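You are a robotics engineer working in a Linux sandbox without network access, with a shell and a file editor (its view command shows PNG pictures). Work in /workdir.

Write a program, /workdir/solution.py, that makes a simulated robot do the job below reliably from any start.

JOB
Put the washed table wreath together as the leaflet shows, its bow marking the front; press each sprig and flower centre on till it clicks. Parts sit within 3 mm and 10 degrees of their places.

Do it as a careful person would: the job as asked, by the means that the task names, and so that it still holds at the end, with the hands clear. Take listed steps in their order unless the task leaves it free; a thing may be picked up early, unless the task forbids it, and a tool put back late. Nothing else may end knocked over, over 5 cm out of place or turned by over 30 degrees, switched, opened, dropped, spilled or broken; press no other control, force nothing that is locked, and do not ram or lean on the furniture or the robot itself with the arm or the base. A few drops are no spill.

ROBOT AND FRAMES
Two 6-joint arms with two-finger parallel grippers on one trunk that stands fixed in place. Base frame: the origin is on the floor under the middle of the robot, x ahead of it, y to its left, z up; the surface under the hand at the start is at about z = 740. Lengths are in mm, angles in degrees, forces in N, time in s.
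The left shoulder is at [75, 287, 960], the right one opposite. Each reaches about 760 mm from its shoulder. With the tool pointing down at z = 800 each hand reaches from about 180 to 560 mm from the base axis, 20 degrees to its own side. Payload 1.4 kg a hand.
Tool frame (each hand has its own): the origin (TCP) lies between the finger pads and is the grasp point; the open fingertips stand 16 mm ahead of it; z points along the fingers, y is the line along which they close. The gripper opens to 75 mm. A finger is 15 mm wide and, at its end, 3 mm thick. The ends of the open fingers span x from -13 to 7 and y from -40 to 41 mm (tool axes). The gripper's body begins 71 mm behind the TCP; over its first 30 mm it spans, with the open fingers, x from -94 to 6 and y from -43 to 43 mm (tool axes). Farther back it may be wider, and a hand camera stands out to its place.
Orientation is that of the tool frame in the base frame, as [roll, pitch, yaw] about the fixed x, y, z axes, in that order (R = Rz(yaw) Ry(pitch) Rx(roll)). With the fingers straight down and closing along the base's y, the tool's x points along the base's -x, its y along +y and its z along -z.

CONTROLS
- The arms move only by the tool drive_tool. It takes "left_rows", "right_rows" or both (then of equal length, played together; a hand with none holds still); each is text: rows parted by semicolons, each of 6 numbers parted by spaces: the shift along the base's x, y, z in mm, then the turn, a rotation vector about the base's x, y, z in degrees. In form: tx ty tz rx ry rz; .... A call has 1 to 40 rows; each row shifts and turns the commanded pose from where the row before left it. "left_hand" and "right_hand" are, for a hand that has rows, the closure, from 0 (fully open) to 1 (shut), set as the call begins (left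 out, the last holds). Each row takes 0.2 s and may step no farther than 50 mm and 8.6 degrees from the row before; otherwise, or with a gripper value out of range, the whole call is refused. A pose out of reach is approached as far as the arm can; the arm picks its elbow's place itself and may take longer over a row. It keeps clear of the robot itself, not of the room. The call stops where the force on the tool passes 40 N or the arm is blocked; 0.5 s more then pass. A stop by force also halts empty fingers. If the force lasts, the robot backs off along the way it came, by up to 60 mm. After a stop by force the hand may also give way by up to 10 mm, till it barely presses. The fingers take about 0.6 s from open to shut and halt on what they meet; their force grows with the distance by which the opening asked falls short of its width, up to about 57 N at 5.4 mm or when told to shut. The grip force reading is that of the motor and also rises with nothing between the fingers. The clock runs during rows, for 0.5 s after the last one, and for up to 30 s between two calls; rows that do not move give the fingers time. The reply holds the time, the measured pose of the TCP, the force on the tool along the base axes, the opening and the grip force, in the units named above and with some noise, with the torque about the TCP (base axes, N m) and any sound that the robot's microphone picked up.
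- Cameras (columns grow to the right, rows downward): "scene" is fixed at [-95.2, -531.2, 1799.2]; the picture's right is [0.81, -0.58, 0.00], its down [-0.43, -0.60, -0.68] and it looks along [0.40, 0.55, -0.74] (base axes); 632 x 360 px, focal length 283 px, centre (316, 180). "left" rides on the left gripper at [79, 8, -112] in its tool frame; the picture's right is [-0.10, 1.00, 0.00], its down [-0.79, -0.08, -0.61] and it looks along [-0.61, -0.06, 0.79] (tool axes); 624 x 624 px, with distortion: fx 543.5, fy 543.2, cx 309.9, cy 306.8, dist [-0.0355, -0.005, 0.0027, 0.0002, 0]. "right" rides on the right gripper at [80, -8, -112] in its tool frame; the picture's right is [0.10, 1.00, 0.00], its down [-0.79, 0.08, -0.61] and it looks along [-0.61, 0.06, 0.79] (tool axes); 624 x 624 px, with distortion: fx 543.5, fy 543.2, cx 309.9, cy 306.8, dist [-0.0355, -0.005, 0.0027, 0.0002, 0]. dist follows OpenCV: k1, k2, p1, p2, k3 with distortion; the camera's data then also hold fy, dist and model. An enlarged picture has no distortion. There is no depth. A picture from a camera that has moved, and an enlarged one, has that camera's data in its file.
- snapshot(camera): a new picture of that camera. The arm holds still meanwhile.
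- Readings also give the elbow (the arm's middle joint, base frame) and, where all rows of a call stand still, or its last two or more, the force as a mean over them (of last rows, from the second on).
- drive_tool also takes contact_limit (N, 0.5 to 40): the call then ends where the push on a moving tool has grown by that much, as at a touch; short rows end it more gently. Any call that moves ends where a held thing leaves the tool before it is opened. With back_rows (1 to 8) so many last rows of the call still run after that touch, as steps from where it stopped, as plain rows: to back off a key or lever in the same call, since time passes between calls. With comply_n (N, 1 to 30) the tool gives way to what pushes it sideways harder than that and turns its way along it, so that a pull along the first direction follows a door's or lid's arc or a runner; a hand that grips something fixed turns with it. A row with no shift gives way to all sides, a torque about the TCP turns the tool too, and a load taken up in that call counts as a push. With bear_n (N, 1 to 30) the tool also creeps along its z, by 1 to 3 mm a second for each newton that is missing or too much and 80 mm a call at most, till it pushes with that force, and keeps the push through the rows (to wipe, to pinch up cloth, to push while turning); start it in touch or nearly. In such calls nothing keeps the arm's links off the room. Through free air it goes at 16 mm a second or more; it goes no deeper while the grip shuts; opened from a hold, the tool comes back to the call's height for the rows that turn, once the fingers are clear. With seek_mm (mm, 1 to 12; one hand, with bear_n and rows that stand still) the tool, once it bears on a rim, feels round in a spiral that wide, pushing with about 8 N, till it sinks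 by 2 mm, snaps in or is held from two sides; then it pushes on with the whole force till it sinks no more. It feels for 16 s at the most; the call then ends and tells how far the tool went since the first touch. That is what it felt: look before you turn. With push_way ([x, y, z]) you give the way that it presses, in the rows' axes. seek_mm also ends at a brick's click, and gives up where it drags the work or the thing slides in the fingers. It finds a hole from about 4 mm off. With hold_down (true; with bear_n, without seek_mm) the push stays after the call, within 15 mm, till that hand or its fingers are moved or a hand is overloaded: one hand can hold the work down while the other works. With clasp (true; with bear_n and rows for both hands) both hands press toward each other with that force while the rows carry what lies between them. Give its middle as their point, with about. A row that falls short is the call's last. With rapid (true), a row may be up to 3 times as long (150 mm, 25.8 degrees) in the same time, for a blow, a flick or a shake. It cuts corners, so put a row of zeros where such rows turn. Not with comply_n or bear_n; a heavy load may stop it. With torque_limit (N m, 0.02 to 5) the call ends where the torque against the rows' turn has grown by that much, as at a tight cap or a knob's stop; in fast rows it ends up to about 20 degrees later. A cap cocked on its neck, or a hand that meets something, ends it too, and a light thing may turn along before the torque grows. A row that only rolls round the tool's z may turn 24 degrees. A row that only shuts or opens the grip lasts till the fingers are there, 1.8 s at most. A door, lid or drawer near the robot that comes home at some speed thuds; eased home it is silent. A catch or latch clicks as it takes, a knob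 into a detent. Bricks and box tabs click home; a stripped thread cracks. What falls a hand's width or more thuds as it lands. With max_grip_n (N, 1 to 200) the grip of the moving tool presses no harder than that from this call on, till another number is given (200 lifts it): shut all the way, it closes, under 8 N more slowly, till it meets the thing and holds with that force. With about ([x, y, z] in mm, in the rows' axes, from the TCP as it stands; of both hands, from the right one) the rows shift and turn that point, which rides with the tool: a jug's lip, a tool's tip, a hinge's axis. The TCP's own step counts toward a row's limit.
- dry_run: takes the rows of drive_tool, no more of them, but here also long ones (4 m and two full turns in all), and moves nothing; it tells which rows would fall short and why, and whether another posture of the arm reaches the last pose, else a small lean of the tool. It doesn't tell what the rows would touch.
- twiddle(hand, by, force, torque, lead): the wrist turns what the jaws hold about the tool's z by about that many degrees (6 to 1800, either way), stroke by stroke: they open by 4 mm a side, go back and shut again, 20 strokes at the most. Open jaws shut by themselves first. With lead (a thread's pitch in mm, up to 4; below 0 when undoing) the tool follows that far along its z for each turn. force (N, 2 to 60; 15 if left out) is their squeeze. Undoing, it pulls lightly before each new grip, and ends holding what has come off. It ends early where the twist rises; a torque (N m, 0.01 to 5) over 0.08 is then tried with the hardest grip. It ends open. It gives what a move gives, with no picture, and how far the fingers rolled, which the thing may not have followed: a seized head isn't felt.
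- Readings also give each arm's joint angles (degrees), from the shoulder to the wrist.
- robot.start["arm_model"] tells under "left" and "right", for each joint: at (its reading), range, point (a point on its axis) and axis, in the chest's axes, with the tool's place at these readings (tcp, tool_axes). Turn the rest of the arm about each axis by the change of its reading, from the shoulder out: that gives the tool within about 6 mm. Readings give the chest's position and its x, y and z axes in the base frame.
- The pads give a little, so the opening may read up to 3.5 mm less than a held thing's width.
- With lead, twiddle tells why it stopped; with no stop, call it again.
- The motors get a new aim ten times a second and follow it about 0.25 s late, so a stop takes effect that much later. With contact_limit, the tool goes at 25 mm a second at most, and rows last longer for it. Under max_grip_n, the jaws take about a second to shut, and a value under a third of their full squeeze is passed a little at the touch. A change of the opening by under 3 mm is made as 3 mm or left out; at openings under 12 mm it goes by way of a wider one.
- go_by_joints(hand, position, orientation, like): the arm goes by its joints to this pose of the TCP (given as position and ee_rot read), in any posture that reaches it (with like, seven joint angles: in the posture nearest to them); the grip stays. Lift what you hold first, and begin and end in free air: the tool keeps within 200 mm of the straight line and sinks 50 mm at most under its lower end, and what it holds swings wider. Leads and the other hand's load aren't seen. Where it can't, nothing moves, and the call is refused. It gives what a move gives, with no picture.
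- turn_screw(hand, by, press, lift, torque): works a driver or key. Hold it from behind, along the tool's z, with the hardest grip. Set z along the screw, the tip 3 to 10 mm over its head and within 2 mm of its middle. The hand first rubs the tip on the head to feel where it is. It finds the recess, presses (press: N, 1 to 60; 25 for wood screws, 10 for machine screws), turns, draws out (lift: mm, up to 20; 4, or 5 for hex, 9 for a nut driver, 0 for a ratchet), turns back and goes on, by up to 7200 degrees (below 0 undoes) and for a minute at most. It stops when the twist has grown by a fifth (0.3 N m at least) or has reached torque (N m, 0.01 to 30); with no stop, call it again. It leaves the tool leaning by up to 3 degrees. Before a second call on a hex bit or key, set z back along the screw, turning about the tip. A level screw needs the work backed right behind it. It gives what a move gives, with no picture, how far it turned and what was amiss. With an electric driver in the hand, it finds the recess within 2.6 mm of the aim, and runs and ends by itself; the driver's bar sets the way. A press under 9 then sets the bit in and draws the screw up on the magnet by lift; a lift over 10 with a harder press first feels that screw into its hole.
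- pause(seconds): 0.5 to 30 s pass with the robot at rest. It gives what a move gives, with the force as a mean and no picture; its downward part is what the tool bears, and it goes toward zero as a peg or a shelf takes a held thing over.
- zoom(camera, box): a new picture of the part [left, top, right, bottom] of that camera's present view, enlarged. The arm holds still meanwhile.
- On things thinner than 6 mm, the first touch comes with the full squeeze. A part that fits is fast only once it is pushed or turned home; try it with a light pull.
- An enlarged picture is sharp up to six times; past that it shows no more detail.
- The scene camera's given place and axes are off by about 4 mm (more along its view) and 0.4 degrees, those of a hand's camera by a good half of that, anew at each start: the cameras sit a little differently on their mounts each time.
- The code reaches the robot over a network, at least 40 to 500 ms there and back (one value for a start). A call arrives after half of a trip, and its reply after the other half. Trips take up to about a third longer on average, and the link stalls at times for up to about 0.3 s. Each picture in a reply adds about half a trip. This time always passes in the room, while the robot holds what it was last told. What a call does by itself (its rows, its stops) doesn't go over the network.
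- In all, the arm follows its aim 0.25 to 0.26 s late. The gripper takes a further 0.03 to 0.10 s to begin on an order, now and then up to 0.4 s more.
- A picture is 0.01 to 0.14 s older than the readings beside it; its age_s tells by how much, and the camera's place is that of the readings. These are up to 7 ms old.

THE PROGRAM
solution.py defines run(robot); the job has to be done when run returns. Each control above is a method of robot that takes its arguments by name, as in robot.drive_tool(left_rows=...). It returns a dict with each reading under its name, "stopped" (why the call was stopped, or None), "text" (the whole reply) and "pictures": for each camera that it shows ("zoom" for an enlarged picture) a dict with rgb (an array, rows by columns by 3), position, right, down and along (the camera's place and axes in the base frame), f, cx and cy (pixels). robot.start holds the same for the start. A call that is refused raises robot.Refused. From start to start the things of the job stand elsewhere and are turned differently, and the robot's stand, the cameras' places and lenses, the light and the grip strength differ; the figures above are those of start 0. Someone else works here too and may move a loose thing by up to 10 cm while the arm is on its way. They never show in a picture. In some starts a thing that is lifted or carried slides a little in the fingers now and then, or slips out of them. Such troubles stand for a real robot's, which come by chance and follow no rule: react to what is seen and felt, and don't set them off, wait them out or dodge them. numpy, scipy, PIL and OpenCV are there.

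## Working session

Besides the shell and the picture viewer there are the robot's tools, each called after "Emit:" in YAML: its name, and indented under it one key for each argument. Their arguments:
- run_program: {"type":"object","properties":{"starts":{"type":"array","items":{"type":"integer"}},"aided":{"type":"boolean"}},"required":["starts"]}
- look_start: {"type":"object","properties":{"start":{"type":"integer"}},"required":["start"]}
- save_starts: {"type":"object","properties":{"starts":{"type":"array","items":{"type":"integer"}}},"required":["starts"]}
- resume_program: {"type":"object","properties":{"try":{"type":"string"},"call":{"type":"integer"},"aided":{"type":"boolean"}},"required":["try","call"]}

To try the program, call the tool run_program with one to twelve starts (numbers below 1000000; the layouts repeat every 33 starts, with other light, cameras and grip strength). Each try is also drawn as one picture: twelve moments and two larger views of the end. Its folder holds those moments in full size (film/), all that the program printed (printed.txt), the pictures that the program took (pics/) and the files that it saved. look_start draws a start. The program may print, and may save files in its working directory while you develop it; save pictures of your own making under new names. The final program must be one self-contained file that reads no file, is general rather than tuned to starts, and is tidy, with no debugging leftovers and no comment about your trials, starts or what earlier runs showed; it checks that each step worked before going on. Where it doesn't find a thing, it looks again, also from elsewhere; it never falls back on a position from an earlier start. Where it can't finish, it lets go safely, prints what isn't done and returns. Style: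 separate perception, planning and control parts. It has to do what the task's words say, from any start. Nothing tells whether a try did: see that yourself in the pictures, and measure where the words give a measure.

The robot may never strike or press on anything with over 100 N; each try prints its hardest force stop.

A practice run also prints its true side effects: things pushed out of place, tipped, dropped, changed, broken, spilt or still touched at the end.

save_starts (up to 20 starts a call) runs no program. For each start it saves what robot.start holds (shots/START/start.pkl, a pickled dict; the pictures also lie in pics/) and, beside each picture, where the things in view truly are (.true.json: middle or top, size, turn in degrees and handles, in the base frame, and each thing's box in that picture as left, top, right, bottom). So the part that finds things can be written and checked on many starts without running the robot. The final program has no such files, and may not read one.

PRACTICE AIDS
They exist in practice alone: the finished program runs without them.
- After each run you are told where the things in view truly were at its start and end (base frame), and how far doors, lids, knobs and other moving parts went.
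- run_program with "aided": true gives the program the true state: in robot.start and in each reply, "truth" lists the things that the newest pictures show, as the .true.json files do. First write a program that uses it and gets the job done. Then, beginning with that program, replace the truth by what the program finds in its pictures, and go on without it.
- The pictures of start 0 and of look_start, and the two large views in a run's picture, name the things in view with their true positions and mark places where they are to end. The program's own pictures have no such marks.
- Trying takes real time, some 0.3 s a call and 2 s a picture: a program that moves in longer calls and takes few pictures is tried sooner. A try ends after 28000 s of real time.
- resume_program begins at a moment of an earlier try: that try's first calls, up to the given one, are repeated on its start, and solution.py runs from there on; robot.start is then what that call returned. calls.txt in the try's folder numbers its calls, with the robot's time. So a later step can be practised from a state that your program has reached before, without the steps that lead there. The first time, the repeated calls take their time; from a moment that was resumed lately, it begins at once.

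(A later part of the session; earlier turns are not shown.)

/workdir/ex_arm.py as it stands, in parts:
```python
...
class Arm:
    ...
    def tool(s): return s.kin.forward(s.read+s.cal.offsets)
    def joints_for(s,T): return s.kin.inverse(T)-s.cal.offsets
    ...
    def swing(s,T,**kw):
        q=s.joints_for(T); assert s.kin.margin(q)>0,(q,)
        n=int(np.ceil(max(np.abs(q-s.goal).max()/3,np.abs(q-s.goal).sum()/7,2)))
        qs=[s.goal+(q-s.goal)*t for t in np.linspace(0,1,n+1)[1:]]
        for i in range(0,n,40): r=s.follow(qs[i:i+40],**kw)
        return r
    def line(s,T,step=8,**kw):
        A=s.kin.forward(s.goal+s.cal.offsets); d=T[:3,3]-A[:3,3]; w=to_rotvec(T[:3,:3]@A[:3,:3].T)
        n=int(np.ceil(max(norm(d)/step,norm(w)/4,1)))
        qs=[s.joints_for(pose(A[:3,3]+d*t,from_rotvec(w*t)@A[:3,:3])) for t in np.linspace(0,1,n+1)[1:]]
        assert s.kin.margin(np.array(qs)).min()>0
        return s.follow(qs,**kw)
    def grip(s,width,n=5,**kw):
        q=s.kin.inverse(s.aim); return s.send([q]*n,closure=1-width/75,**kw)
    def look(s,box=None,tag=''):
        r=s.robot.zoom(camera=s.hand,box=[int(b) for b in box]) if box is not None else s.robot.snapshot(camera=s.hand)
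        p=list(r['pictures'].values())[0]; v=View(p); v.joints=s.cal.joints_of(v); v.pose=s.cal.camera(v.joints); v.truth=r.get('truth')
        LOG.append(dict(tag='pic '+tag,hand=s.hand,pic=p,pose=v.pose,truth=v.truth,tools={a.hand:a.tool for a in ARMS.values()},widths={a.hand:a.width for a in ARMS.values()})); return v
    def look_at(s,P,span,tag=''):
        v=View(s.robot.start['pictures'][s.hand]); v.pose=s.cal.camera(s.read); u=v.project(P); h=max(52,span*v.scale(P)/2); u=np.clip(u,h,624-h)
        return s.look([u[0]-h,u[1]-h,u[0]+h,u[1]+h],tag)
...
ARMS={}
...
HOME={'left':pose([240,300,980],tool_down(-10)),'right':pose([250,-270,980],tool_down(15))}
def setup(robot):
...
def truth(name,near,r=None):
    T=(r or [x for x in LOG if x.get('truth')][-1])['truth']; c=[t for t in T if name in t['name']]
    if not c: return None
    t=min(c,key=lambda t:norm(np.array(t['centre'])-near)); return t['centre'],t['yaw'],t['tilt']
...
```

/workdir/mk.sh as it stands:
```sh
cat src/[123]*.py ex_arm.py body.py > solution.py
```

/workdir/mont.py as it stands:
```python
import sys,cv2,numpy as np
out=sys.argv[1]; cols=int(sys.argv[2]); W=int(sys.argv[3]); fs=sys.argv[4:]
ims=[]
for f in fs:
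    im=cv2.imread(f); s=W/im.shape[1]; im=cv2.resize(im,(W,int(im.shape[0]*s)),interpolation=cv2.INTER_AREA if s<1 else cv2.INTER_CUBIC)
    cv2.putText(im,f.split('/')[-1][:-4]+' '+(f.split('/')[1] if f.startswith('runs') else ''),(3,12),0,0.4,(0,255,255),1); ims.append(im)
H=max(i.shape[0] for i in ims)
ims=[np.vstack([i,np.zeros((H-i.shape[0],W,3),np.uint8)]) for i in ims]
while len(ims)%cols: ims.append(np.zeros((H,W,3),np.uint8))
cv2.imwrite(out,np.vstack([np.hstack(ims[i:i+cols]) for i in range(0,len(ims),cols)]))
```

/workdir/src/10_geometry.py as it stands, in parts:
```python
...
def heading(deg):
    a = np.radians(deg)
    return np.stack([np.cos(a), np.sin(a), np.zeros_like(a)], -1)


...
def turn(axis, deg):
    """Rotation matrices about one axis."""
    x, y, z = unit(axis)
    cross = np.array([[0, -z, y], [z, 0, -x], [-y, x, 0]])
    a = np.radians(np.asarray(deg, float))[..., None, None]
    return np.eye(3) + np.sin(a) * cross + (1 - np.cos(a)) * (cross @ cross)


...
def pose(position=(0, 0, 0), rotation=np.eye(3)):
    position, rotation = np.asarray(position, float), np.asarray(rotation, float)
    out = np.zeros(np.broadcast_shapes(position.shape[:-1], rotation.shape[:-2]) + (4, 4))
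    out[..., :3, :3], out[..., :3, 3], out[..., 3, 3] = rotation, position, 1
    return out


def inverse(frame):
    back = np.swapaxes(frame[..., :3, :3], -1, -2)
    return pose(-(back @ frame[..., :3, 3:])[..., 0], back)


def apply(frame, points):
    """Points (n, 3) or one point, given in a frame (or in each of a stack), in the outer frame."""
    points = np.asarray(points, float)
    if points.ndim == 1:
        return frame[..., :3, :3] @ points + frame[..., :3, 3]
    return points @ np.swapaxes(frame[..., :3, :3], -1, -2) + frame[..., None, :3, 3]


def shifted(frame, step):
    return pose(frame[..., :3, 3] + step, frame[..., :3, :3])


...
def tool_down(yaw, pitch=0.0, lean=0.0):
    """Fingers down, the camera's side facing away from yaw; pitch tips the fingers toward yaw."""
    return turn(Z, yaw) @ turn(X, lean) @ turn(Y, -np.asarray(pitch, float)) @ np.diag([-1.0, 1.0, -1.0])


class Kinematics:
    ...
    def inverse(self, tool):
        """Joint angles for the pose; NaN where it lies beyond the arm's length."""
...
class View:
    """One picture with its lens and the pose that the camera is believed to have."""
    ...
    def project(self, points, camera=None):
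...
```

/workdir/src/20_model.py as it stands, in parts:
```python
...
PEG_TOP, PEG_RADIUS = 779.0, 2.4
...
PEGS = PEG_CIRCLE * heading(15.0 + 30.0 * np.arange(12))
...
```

View /tmp/m1.png

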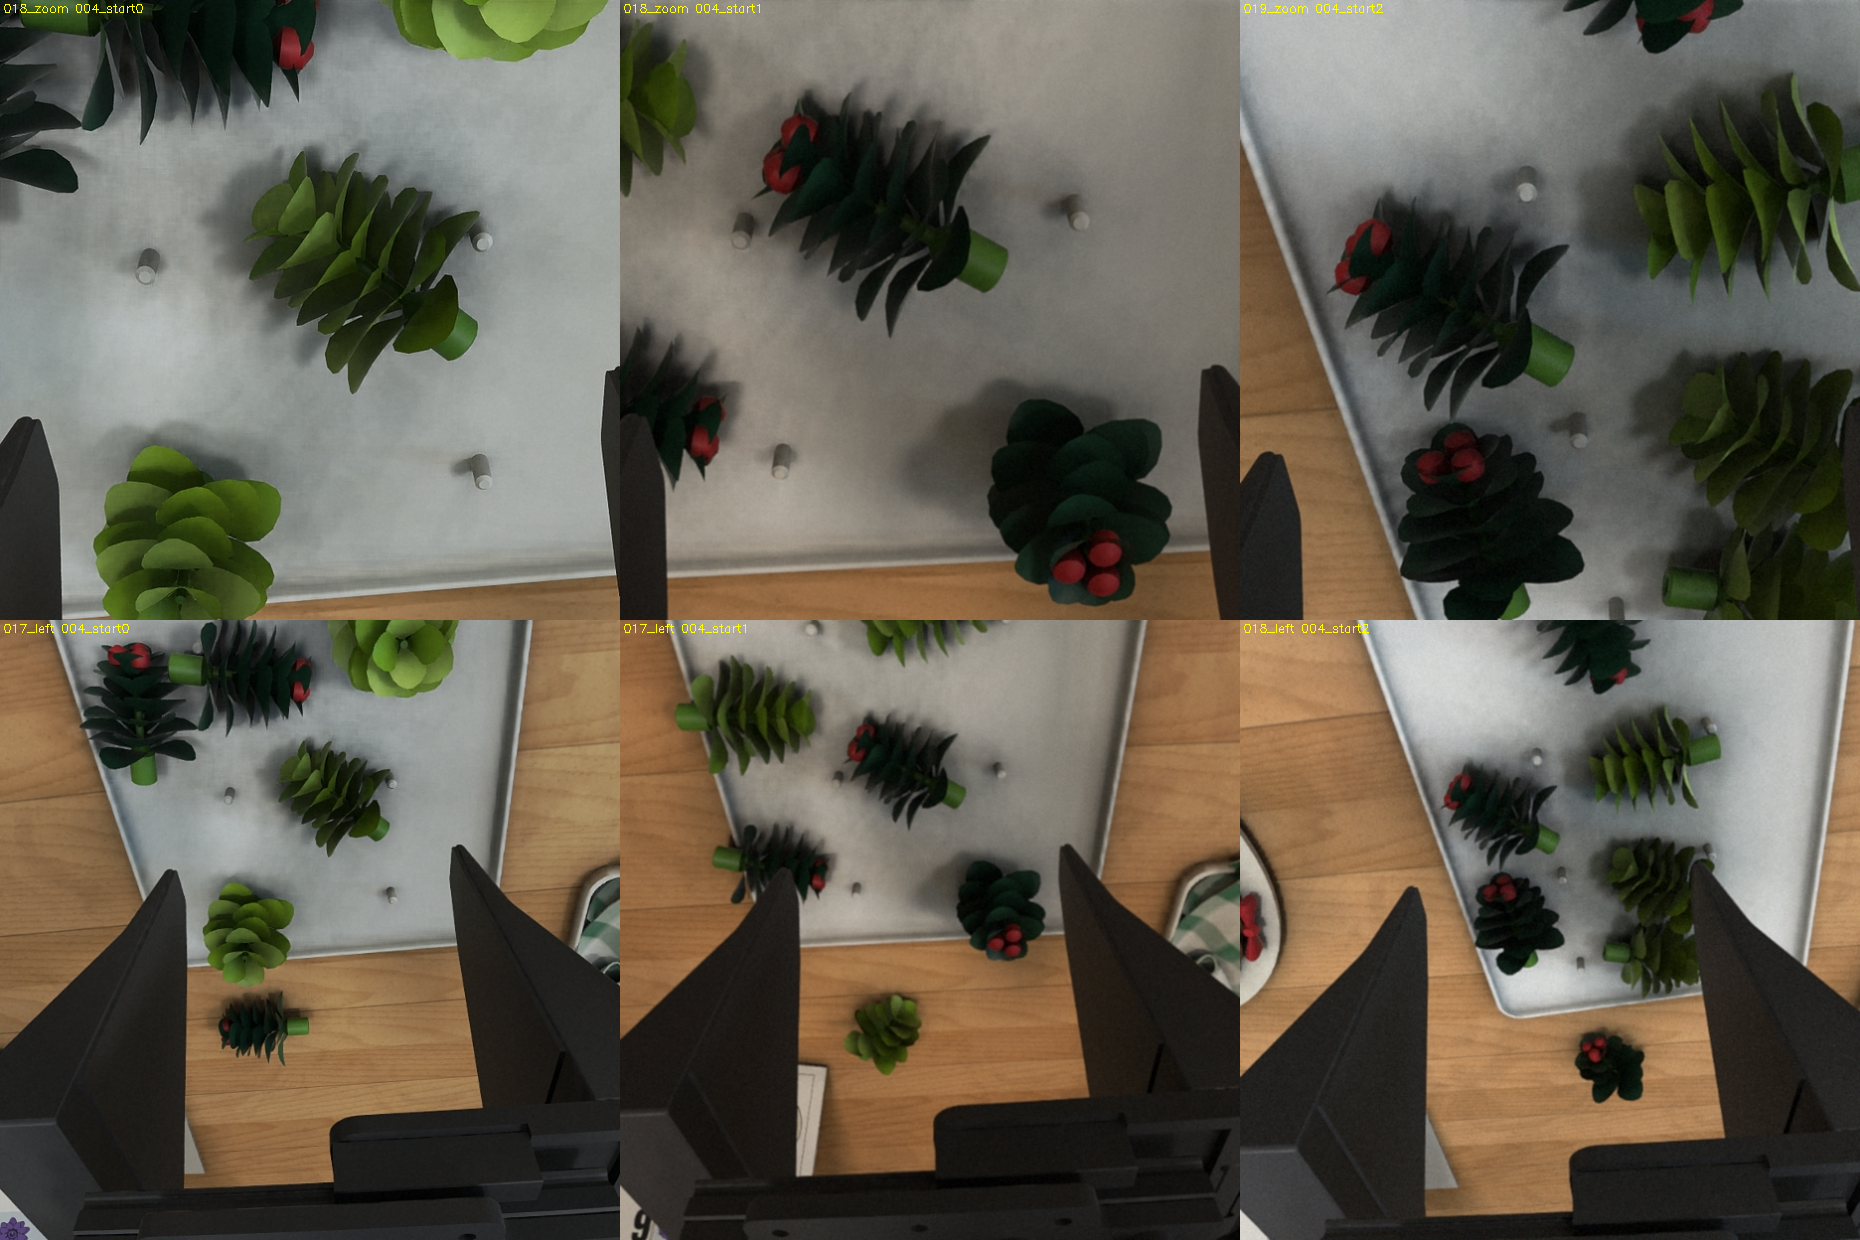

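View /tmp/m2.png

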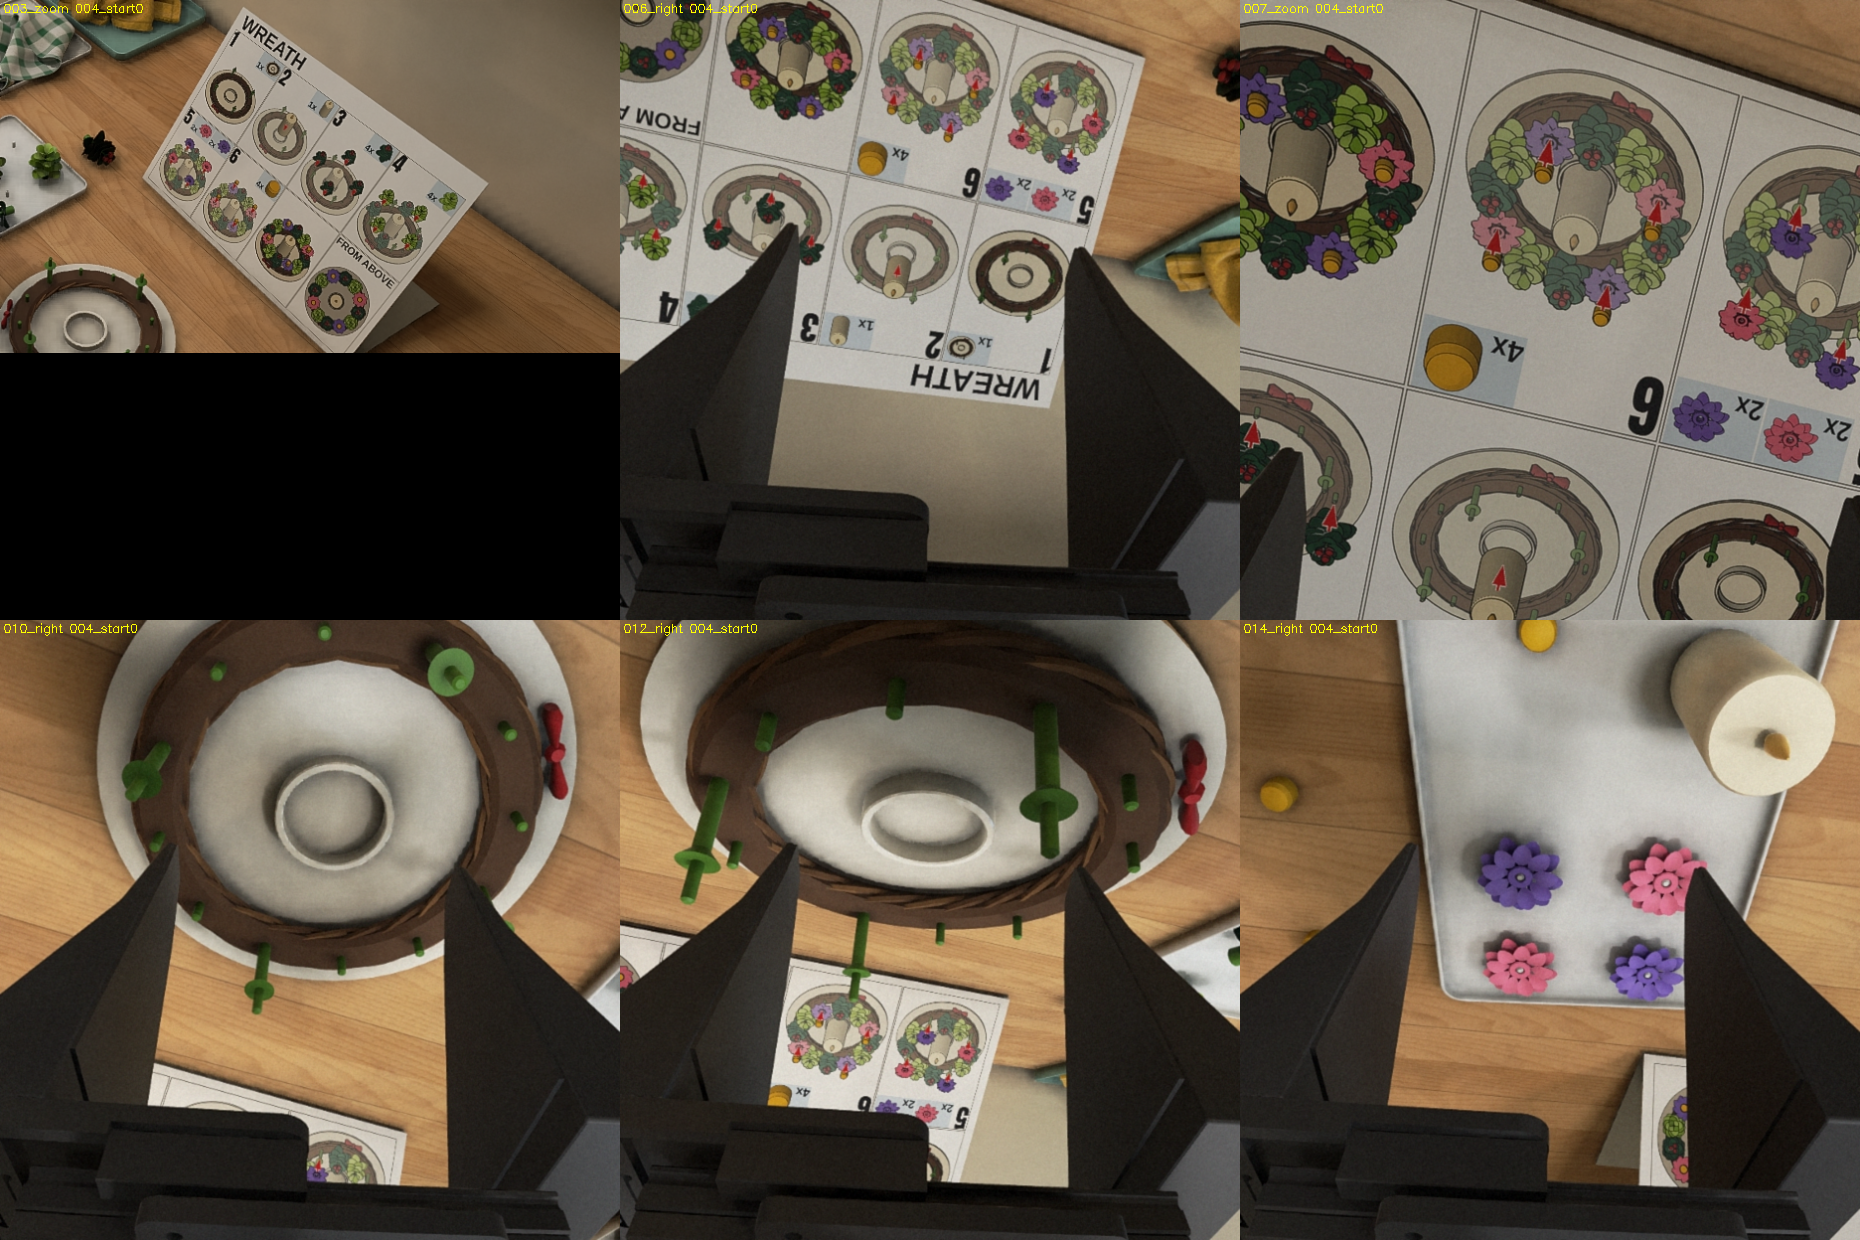

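```bash
cd /workdir && ls runs/006_start0/pics/*.png runs/006_start0; ls runs/007_start0/pics/*.png
```

```text
runs/006_start0/pics/000_left.png
runs/006_start0/pics/000_right.png
runs/006_start0/pics/000_scene.png
runs/006_start0/pics/045_right.png
runs/006_start0/pics/046_left.png
runs/006_start0/pics/047_zoom.png
runs/006_start0/pics/050_left.png
runs/006_start0/pics/051_right.png
runs/006_start0/pics/053_left.png
runs/006_start0/pics/055_right.png
runs/006_start0/pics/058_right.png
runs/006_start0/pics/060_right.png
runs/006_start0/pics/063_right.png

runs/006_start0:
calls.txt
film
film.png
log.pkl
pics
printed.txt
solution.py
runs/007_start0/pics/000_left.png
runs/007_start0/pics/000_right.png
runs/007_start0/pics/000_scene.png
runs/007_start0/pics/004_left.png
runs/007_start0/pics/007_left.png
runs/007_start0/pics/010_left.png
runs/007_start0/pics/013_left.png
runs/007_start0/pics/016_left.png
runs/007_start0/pics/018_left.png
runs/007_start0/pics/021_left.png
runs/007_start0/pics/026_right.png
runs/007_start0/pics/029_right.png
runs/007_start0/pics/032_right.png
runs/007_start0/pics/034_right.png
runs/007_start0/pics/037_right.png
runs/007_start0/pics/044_left.png
runs/007_start0/pics/046_left.png
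runs/007_start0/pics/049_left.png
runs/007_start0/pics/051_left.png
runs/007_start0/pics/065_left.png
runs/007_start0/pics/066_zoom.png
runs/007_start0/pics/069_zoom.png
runs/007_start0/pics/072_zoom.png
```

```bash
cd /workdir/runs/006_start0/pics && python3 ../../../mont.py /tmp/m1.png 3 620 045_right.png 046_left.png 050_left.png 051_right.png 053_left.png 055_right.png 058_right.png 060_right.png 063_right.png
```

```text
(no output)
```

View /tmp/m1.png

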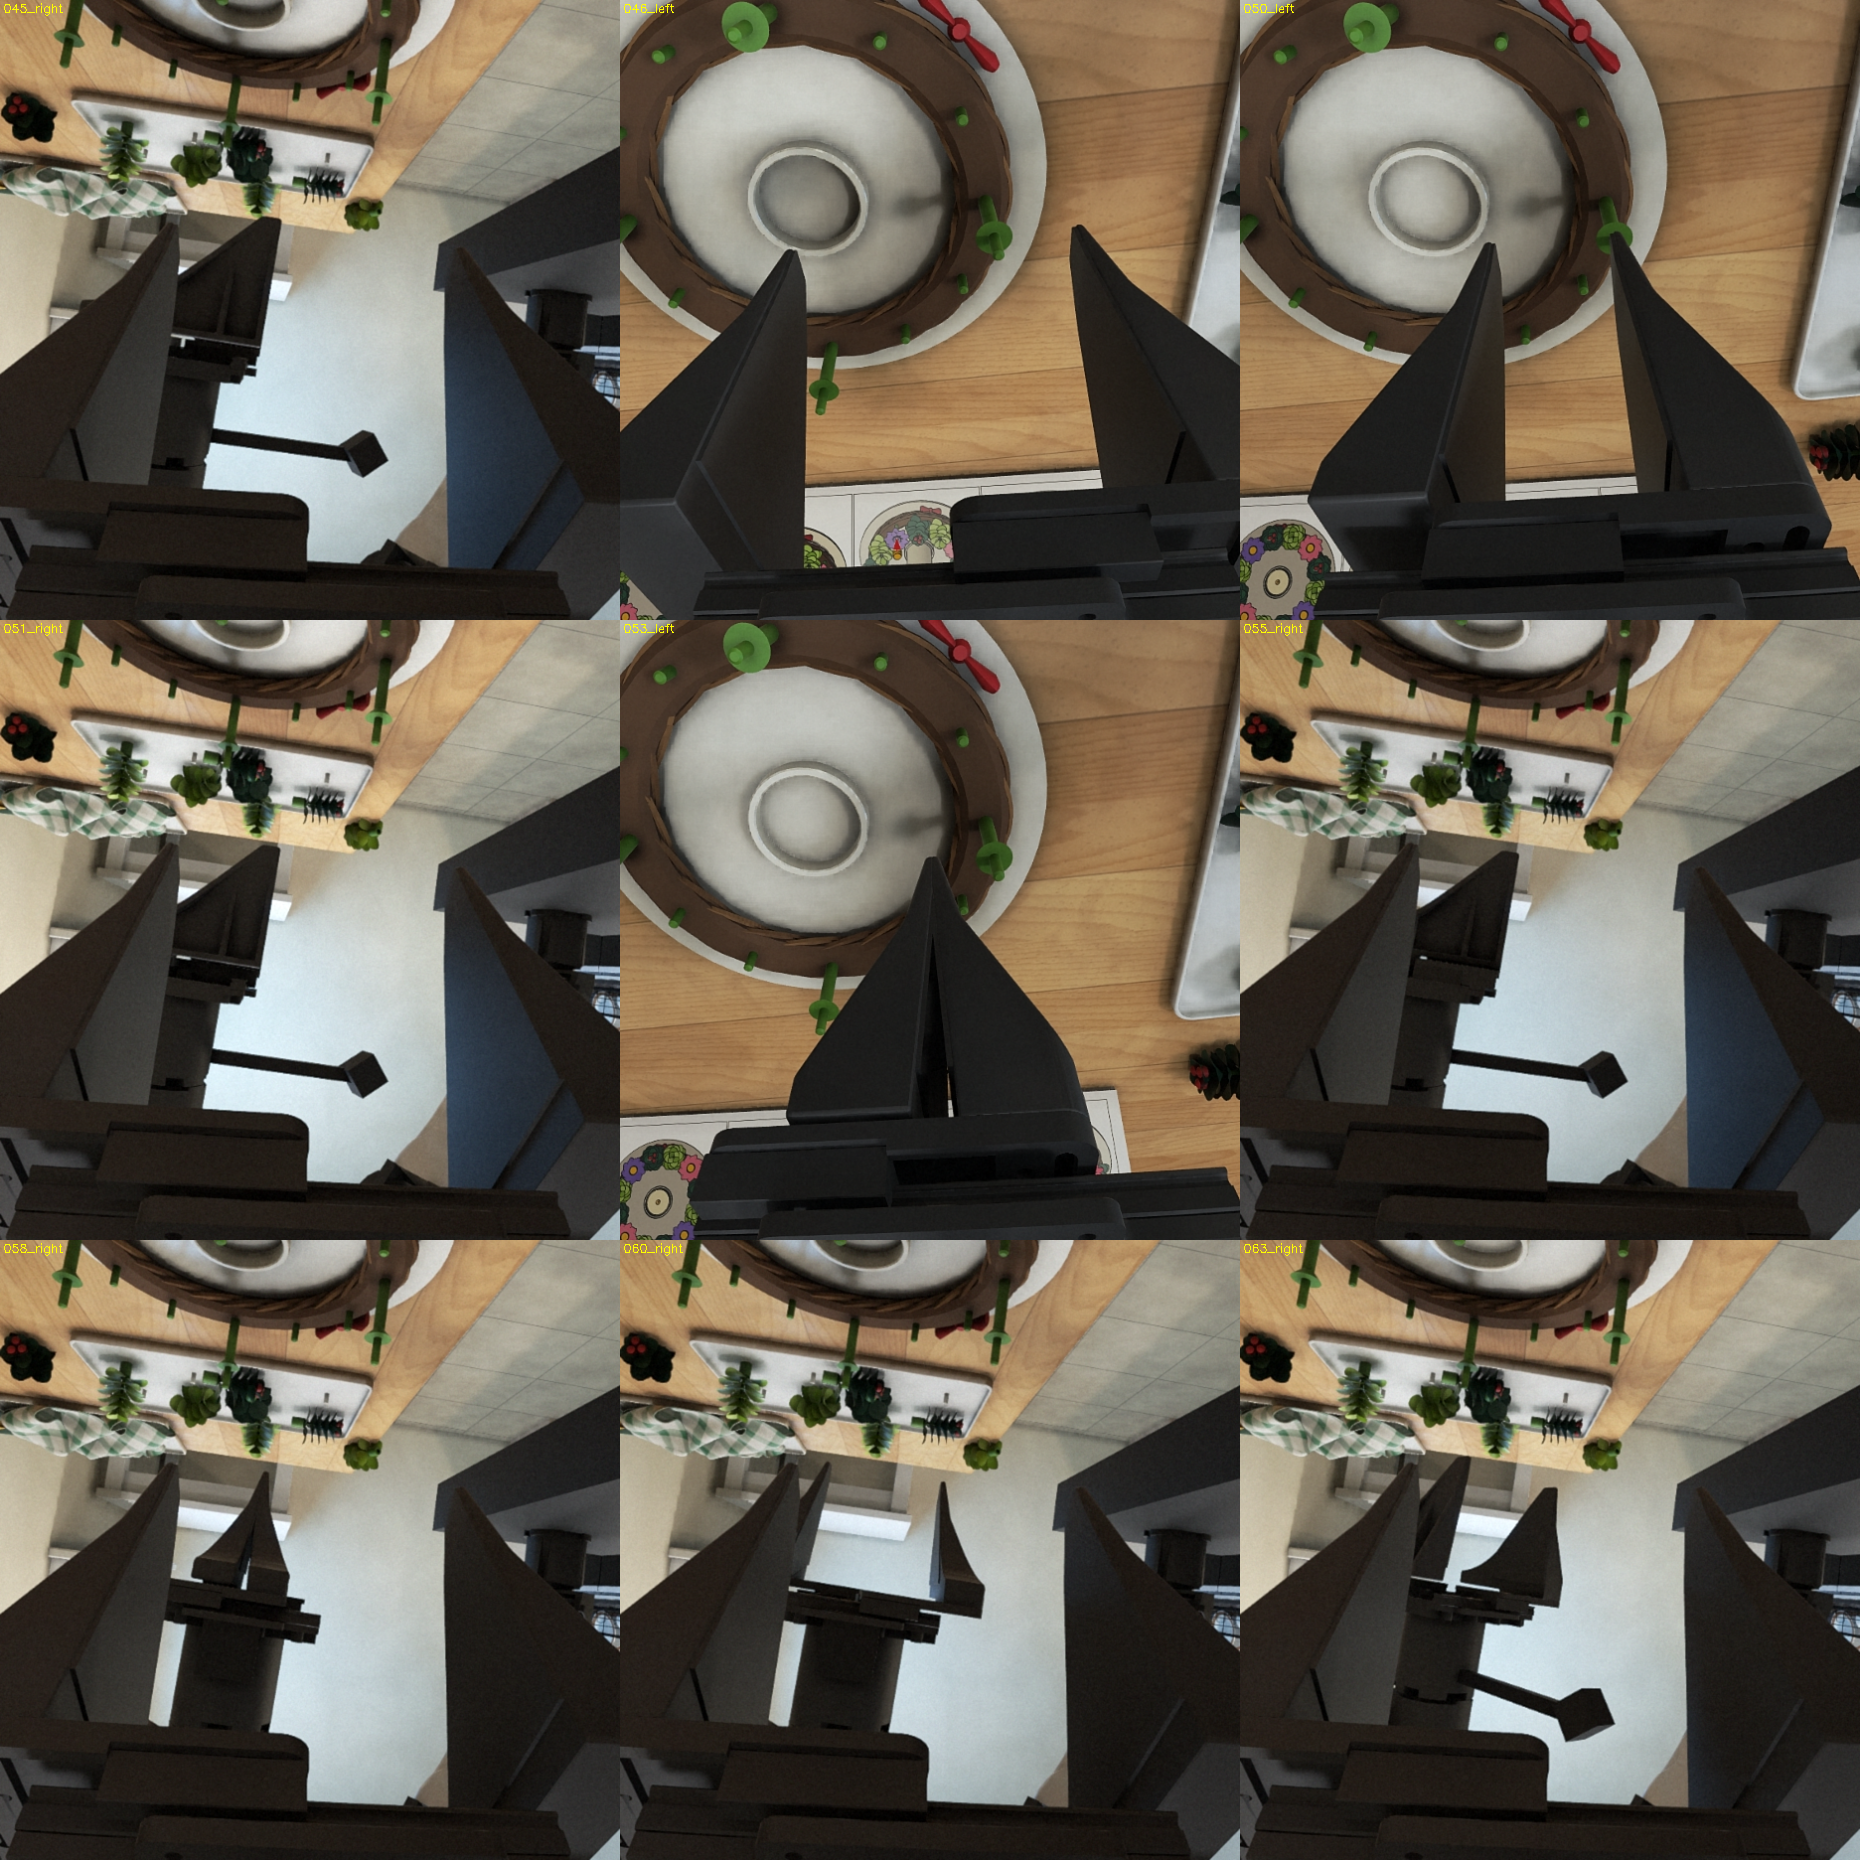

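```bash
cd /workdir && cat > body.py <<'EOF'
def sink(a,T,depth,tag,step=3):
    a.line(T); out=[]
    for d in np.arange(step,depth+.1,step):
        a.line(shifted(T,-d*Z),step=3); out.append((T[2,3]-d,a.tool[2,3],a.force[2]))
    print(tag,' '.join('%.0f:%.1f(%.0f)'%o for o in out)); a.line(shifted(T,10*Z))
def body(robot):
    ring=setup(robot); L,R=ARMS['left'],ARMS['right']
    L.swing(pose([400,150,900],tool_down(0))); L.grip(30)
    R.swing(pose([400,-20,930],tool_down(90,42))); R.look(tag='side'); R.look_at(L.tool[:3,3]+[30,0,35],130,tag='side z')
    R.swing(pose([340,-20,990],tool_down(90,42))); R.look(tag='side2'); R.look_at(L.tool[:3,3]+[-40,0,115],130,tag='side2 z')
    R.swing(pose([400,-20,930],tool_down(90,42)))
    L.swing(pose([400,130,900],tool_down(90-180*1+0.0+0))) if False else None
    L.swing(pose([400,130,900],tool_down(-90))); R.look(tag='back'); R.look_at(L.tool[:3,3]+[0,0,40],140,tag='back z')
    R.swing(HOME['right'])
    L.swing(pose([400,185,900],tool_down(0)))
    L.grip(20)
    sink(L,pose([400,185,768],tool_down(0)),21,'tip0')
    L.line(pose([470,185,880],tool_down(0,45))); sink(L,pose([470,185,768],tool_down(0,45)),21,'tip45')
    L.line(pose([500,185,880],tool_down(0,65))); sink(L,pose([500,185,800],tool_down(0,65)),54,'cam65')
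    L.line(pose([500,185,880],tool_down(0,45)))
    S=np.array([484,350,759.]); d=heading(46); G=pose(S-d*10+2*Z,tool_down(46,45))
    L.swing(shifted(G,120*Z)); L.grip(55); L.line(shifted(G,20*Z)); L.line(G,step=4); L.look(tag='pregrasp'); L.grip(0,8); print('w',L.width)
    L.line(shifted(G,130*Z)); L.look(tag='lifted'); print(truth('leaf',S+130*Z))
    pegs=apply(ring,PEGS); P=pegs[11]+PEG_TOP*Z
    T=pose(P+41*Z+2*heading(-25),tool_down(-25,45))
    T=pose(T[:3,3],turn(Z,-71)@turn(heading(136),90)@G[:3,:3])
    print(T[:3,2],L.joints_for(T))
EOF
python3 - <<'EOF'
import sys; sys.path.insert(0,'.')
exec(open('src/10_geometry.py').read())
np.set_printoptions(precision=2,suppress=True)
print(tool_down(0,45))
# lying pick: tube points along +x; after turning tube points down
R=turn(Y,90)@tool_down(0,45); print(R)
EOF
```

```text
[[-0.71  0.    0.71]
 [ 0.    1.    0.  ]
 [-0.71  0.   -0.71]]
[[-0.71  0.   -0.71]
 [ 0.    1.    0.  ]
 [ 0.71  0.   -0.71]]
```

```bash
cd /workdir && cat > body.py <<'EOF'
def sink(a,T,depth,tag,step=3):
    a.line(T); out=[]
    for d in np.arange(step,depth+.1,step):
        a.line(shifted(T,-d*Z),step=3); out.append((T[2,3]-d,a.tool[2,3],a.force[2]))
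    print(tag,' '.join('%.0f:%.1f(%.0f)'%o for o in out))
def body(robot):
    ring=setup(robot); L,R=ARMS['left'],ARMS['right']
    L.swing(pose([400,150,900],tool_down(0))); L.grip(30)
    R.swing(pose([400,-20,930],tool_down(90,42))); R.look(tag='side'); R.look_at(L.tool[:3,3]+[30,0,35],130,tag='side z')
    R.swing(pose([340,-20,990],tool_down(90,42))); R.look(tag='side2'); R.look_at(L.tool[:3,3]+[-40,0,115],130,tag='side2 z')
    R.swing(pose([400,-20,930],tool_down(90,42)))
    L.swing(pose([400,130,900],tool_down(-90))); R.look(tag='back'); R.look_at(L.tool[:3,3]+[0,0,40],140,tag='back z')
    R.swing(HOME['right'])
    L.swing(pose([400,185,900],tool_down(0)))
    L.grip(20)
    sink(L,pose([400,185,768],tool_down(0)),21,'tip0'); L.line(shifted(L.tool,100*Z))
    L.line(pose([470,185,880],tool_down(0,45))); sink(L,pose([470,185,768],tool_down(0,45)),21,'tip45'); L.line(shifted(L.tool,100*Z))
    L.line(pose([500,185,880],tool_down(0,65))); sink(L,pose([500,185,800],tool_down(0,65)),54,'cam65'); L.line(shifted(L.tool,120*Z))
    S=np.array([409,383,774.]); G=pose(S+[0,0,16],tool_down(10))
    L.swing(shifted(G,110*Z)); L.grip(55)
    L.line(G); L.grip(0,8); L.line(shifted(G,90*Z)); v=L.look(tag='lifted'); print(truth('leaf',S+90*Z))
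    pegs=apply(ring,PEGS); P=pegs[11]+PEG_TOP*Z
    T=pose(P+46.5*Z,tool_down(-40))
    L.swing(shifted(T,70*Z)); L.line(shifted(T,20*Z)); L.line(shifted(T,4*Z),step=4); L.look(); c=truth('leaf',P+30*Z); print(c,L.tool[:3,3]-T[:3,3])
    T=pose(L.tool[:3,3]+P+30.5*Z-c[0],T[:3,:3]); T=shifted(T,[1.5,0,0])
    L.line(shifted(T,16*Z)); sink(L,shifted(T,3*Z),54,'press'); print(L.reply['text']); print(truth('leaf',P+30*Z,L.reply))
    L.line(shifted(T,-12*Z),step=4); print('relax',L.tool[:3,3]-T[:3,3],L.force)
    for d in (-8,-4,0,4,8): L.line(shifted(T,d*Z),step=4); print('pull',d,L.tool[:3,3]-T[:3,3],L.force,truth('leaf',P+30*Z,L.reply),truth('ring',P,L.reply))
EOF
sh mk.sh
```

```text
(no output)
```

Emit:
run_program:
  starts: [0]
  aided: true

```text
start 0: the program ran to its end; ended at 255 s after 118 calls; force stops 1, the hardest at 40 N; side effects: none; picture: runs/009_start0/film.png
truly, at the start (base frame, mm): wreath ring middle [416.0, 20.0, 779.0], turned -139.0 degrees; plastic flower middle [555.0, -240.0, 758.0], turned -85.0 degrees; plastic flower middle [563.0, -330.0, 758.0], turned -85.0 degrees; plastic flower middle [485.0, -336.0, 758.0], turned -85.0 degrees; plastic flower middle [478.0, -247.0, 758.0], turned -85.0 degrees; battery candle middle [362.0, -246.0, 797.0], turned -85.0 degrees; berry sprig middle [653.0, 287.0, 755.0], turned -1.0 degrees; leaf sprig middle [553.0, 293.0, 774.0], turned -16.0 degrees; berry sprig middle [435.0, 260.0, 759.0], turned 80.0 degrees; leaf sprig middle [484.0, 350.0, 759.0], turned -44.0 degrees; berry sprig middle [421.0, 310.0, 759.0], turned -13.0 degrees; leaf sprig middle [262.0, 481.0, 755.0], turned 147.0 degrees; berry sprig middle [340.0, 360.0, 760.0], turned 94.0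 degrees; leaf sprig middle [409.0, 377.0, 774.0], turned -43.0 degrees; white drying tray middle [452.0, -294.0, 750.0], turned -85.0 degrees; white drying tray middle [445.0, 335.0, 748.0], turned -90.0 degrees
truly, at the end (base frame, mm): wreath ring middle [416.0, 20.0, 779.0], turned -139.0 degrees; plastic flower middle [555.0, -240.0, 758.0], turned -85.0 degrees; plastic flower middle [563.0, -330.0, 758.0], turned -85.0 degrees; plastic flower middle [485.0, -336.0, 758.0], turned -85.0 degrees; plastic flower middle [478.0, -247.0, 758.0], turned -85.0 degrees; battery candle middle [362.0, -246.0, 797.0], turned -85.0 degrees; berry sprig middle [653.0, 287.0, 755.0], turned -1.0 degrees; leaf sprig middle [553.0, 294.0, 774.0], turned -16.0 degrees; leaf sprig middle [485.0, 350.0, 759.0], turned -45.0 degrees; flower centre middle [349.0, -340.0, 752.0], turned -85.0 degrees; leaf sprig middle [262.0, 481.0, 755.0], turned 147.0 degrees; berry sprig middle [342.0, 361.0, 760.0], turned 93.0 degrees; flower centre middle [346.0, -434.0, 748.0], turned -46.0 degrees; leaf sprig middle [409.0, 378.0, 774.0], turned -30.0 degrees; white drying tray middle [452.0, -294.0, 750.0], turned -85.0 degrees; tea towel middle [50.0, -625.0, 999.0], its own corners [[266.0, -619.0, 847.0], [-153.0, -613.0, 833.0], [-162.0, -632.0, 852.0], [245.0, -641.0, 835.0]], 6% lying open
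920.8(3) 880:920.8(3) 877:920.8(2) 874:920.8(1) 871:920.7(1) 868:920.7(2) 865:920.7(2) 862:920.7(2) 859:920.7(2) 856:920.7(2) 853:920.6(1) 850:920.6(2) 847:920.6(2) 844:920.6(2) 841:920.6(2) 838:920.6(1)
time_s: 246.8
left_position: [195.9, -102.8, 919.1]
left_ee_rot: [-178.9, 0.1, 138.4]
left_force: [1.8, -4.0, 1.3]
left_moment: [-0.06, 0.01, -0.04]
left_width: 0.0
left_grip_force: 41.9
left_joint angles: [68.3, 45.9, 0.0, 54.3, 79.2, 89.1, 26.7]
left_elbow: [137.0, 104.9, 1144.1]
left hand out of reach, approached as far as the arm can: row 1 (row 1: the arm would meet the other arm; short by 3.0 mm and 0.0 degrees)
right_position: [244.0, -271.1, 982.7]
right_ee_rot: [179.4, -1.6, -167.5]
right_force: [-0.7, 0.2, -0.4]
right_moment: [-0.06, -0.02, 0.03]
right_width: 75.0
right_grip_force: 0.0
right_joint angles: [9.3, -7.6, 0.0, 111.3, 77.9, 89.5, -3.2]
right_elbow: [45.0, -301.9, 1221.9]
left joints allow a turn about the tool's z of: [150.0, 0.0]
chest position: [0.0, -0.2, 959.9]
chest axes: [[1.0, 0.0, 0.0], [0.0, 1.0, 0.0], [0.0, 0.0, 1.0]]
stops so far: 1, the hardest at 40 N
([553.0, 294.0, 774.0], -16.0, 0)
  !  None {'left hand out of reach, approached as far as the arm can': 'row 8 (row 8: joint 4 at its end (1 is at the shoulder); short by 5.0 mm and 0.0 degrees)', 'stops so far': '1, the hardest at 40 N'}
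relax [ 0.2 -2.  71.9] [-2.7  5.6 -3.2]
  !  None {'stops so far': '1, the hardest at 40 N'}
pull -8 [ 0.3 -1.7 72. ] [ 0.6 -0.1 -0.6] ([553.0, 294.0, 774.0], -16.0, 0) ([416.0, 20.0, 779.0], -139.0, 0)
  !  None {'left hand out of reach, approached as far as the arm can': 'row 1 (row 1: joint 4 at its end (1 is at the shoulder); short by 5.0 mm and 0.0 degrees)', 'stops so far': '1, the hardest at 40 N'}
pull -4 [ 0.2 -1.9 71.8] [-0.9  1.8 -1.3] ([553.0, 294.0, 774.0], -16.0, 0) ([416.0, 20.0, 779.0], -139.0, 0)
  !  None {'stops so far': '1, the hardest at 40 N'}
pull 0 [-0.6 -1.4 71.1] [ 0.  -2.4 -1.1] ([553.0, 294.0, 774.0], -16.0, 0) ([416.0, 20.0, 779.0], -139.0, 0)
  !  None {'left hand out of reach, approached as far as the arm can': 'row 1 (row 1: joint 4 at its end (1 is at the shoulder); short by 5.0 mm and 0.0 degrees)', 'stops so far': '1, the hardest at 40 N'}
pull 4 [-0.5 -1.4 71.2] [ 2.5 -3.3  0.9] ([553.0, 294.0, 774.0], -16.0, 0) ([416.0, 20.0, 779.0], -139.0, 0)
  !  None {'stops so far': '1, the hardest at 40 N'}
pull 8 [-0.5  0.2 72.3] [-1.9  2.6 -2.9] ([553.0, 294.0, 774.0], -16.0, 0) ([416.0, 20.0, 779.0], -139.0, 0)
```

```bash
cd /workdir && head -c 3500 runs/009_start0/printed.txt
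```

```text
skip -10
cal [2.6 1.6 2.4 1.2 2.2 1.4 1.6 1.7 1.3 1.6 1.7]
tip0 765:764.5(3) 762:761.8(2) 759:758.5(2) 756:757.1(3) 753:756.7(5) 750:756.6(6) 747:756.2(8)
tip45 765:763.7(3) 762:760.9(3) 759:759.1(4) 756:758.7(8) 753:758.4(10) 750:758.0(14) 747:757.8(17)
  !  stopped in row 1 (left hand): the force on the tool passed its limit at 40 N (the readings are from after the stop); the commanded pose is now the measured one {'stops so far': '1, the hardest at 40 N', 'stopped in row 1 (left hand)': 'the force on the tool passed its limit at 40 N (the readings are from after the stop); the commanded pose is now the measured one'}
  !  None {'stops so far': '1, the hardest at 40 N'}
  !  None {'stops so far': '1, the hardest at 40 N'}
  !  None {'stops so far': '1, the hardest at 40 N'}
  !  None {'stops so far': '1, the hardest at 40 N'}
cam65 797:794.8(3) 794:792.0(4) 791:790.2(3) 788:786.7(2) 785:784.5(4) 782:781.3(5) 779:781.1(7) 776:781.0(12) 773:780.6(17) 770:780.3(21) 767:780.0(24) 764:779.8(29) 761:779.6(34) 758:779.6(4) 755:779.5(9) 752:779.3(12) 749:779.1(17) 746:778.9(20)
  !  None {'stops so far': '1, the hardest at 40 N'}
  !  None {'stops so far': '1, the hardest at 40 N'}
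  !  None {'stops so far': '1, the hardest at 40 N'}
  !  None {'stops so far': '1, the hardest at 40 N'}
  !  None {'stops so far': '1, the hardest at 40 N'}
  !  None {'stops so far': '1, the hardest at 40 N'}
([409.0, 378.0, 774.0], -30.0, 0)
  !  None {'stops so far': '1, the hardest at 40 N'}
  !  None {'stops so far': '1, the hardest at 40 N'}
  !  None {'stops so far': '1, the hardest at 40 N'}
([553.0, 294.0, 774.0], -16.0, 0) [-0.4 -0.6 28.3]
  !  None {'stops so far': '1, the hardest at 40 N'}
  !  None {'left hand out of reach, approached as far as the arm can': 'row 2 (row 2: the arm would meet the other arm; short by 7.0 mm and 0.0 degrees)', 'the left forearm leant on something, up to 5 N': '', 'stops so far': '1, the hardest at 40 N'}
  !  None {'stops so far': '1, the hardest at 40 N'}
  !  None {'left hand out of reach, approached as far as the arm can': 'row 1 (row 1: the arm would meet the other arm; short by 3.0 mm and 0.0 degrees)', 'stops so far': '1, the hardest at 40 N'}
  !  None {'left hand out of reach, approached as far as the arm can': 'row 1 (row 1: the arm would meet the other arm; short by 3.0 mm and 0.0 degrees)', 'stops so far': '1, the hardest at 40 N'}
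  !  None {'left hand out of reach, approached as far as the arm can': 'row 1 (row 1: the arm would meet the other arm; short by 3.0 mm and 0.0 degrees)', 'stops so far': '1, the hardest at 40 N'}
  !  None {'left hand out of reach, approached as far as the arm can': 'row 1 (row 1: the arm would meet the other arm; short by 3.0 mm and 0.0 degrees)', 'stops so far': '1, the hardest at 40 N'}
  !  None {'stops so far': '1, the hardest at 40 N'}
  !  None {'left hand out of reach, approached as far as the arm can': 'row 1 (row 1: the arm would meet the other arm; short by 3.0 mm and 0.0 degrees)', 'stops so far': '1, the hardest at 40 N'}
  !  None {'stops so far': '1, the hardest at 40 N'}
  !  None {'stops so far': '1, the hardest at 40 N'}
  !  None {'left hand out of reach, approached as far as the arm can': 'row 1 (row 1: the arm would meet the other arm; short by 3.0 mm and 0.0 degrees)', 'stops so far': '1, the hardest at 40 N'}
  !  None {'stops so far': '1, the hardest at 40 N'}
  !  None {'left hand out of reach, approached as far as the arm can': 'row 1 (row 1: the arm woul
```

```bash
cd /workdir && cat > /tmp/g.py <<'EOF'
import pickle
exec(open('src/10_geometry.py').read())
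st,LOG,cal=pickle.load(open('runs/009_start0/log.pkl','rb'))
outs=[]
for tag,plane in (('pic side z',1),('pic side2 z',1),('pic back z',0)):
    e=[e for e in LOG if e['tag']==tag][0]; v=View(e['pic']); v.pose=e['pose']; T=e['tools']['left']
    a=np.arange(-110,120,.35); zs=np.arange(-170,30,.35)
    A,Zs=np.meshgrid(a,zs)
    if plane==1:
        y=np.sign(apply(inverse(T),v.eye)[1])*np.where(Zs>-70,17,0); P=np.stack([A,y+0*A,Zs],-1)
    else:
        P=np.stack([np.where(Zs>-70,-3+np.minimum(0,(Zs-16)*1.15),-80),A,Zs],-1)
    px=v.project(apply(T,P.reshape(-1,3)).reshape(P.shape)).astype(np.float32)
    im=cv2.remap(v.rgb,px,None,cv2.INTER_LINEAR); im=(255*(im/255.)**.45).astype(np.uint8)[...,::-1].copy()
    for g in range(-100,120,20): c=int((g+110)/.35); cv2.line(im,(c,0),(c,999),(0,0,255) if g==0 else (0,200,200),1); cv2.putText(im,str(g),(c,12),0,.4,(255,0,255))
    for g in range(-160,30,20): c=int((g+170)/.35); cv2.line(im,(0,c),(999,c),(0,0,255) if g==0 else (0,200,200),1); cv2.putText(im,str(g),(0,c),0,.4,(255,0,255))
    outs.append(im); print(apply(inverse(T),v.eye),e['widths'])
cv2.imwrite('/tmp/m1.png',np.hstack(outs))
EOF
python3 /tmp/g.py
```

```text
[  -8.65467466 -303.57333035  -60.6590081 ] {'left': 30.1, 'right': 75.0}
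[  49.81966922 -303.26145717 -120.74687254] {'left': 30.1, 'right': 75.0}
[-285.44288669    8.10773249  -62.05699464] {'left': 30.1, 'right': 75.0}
```

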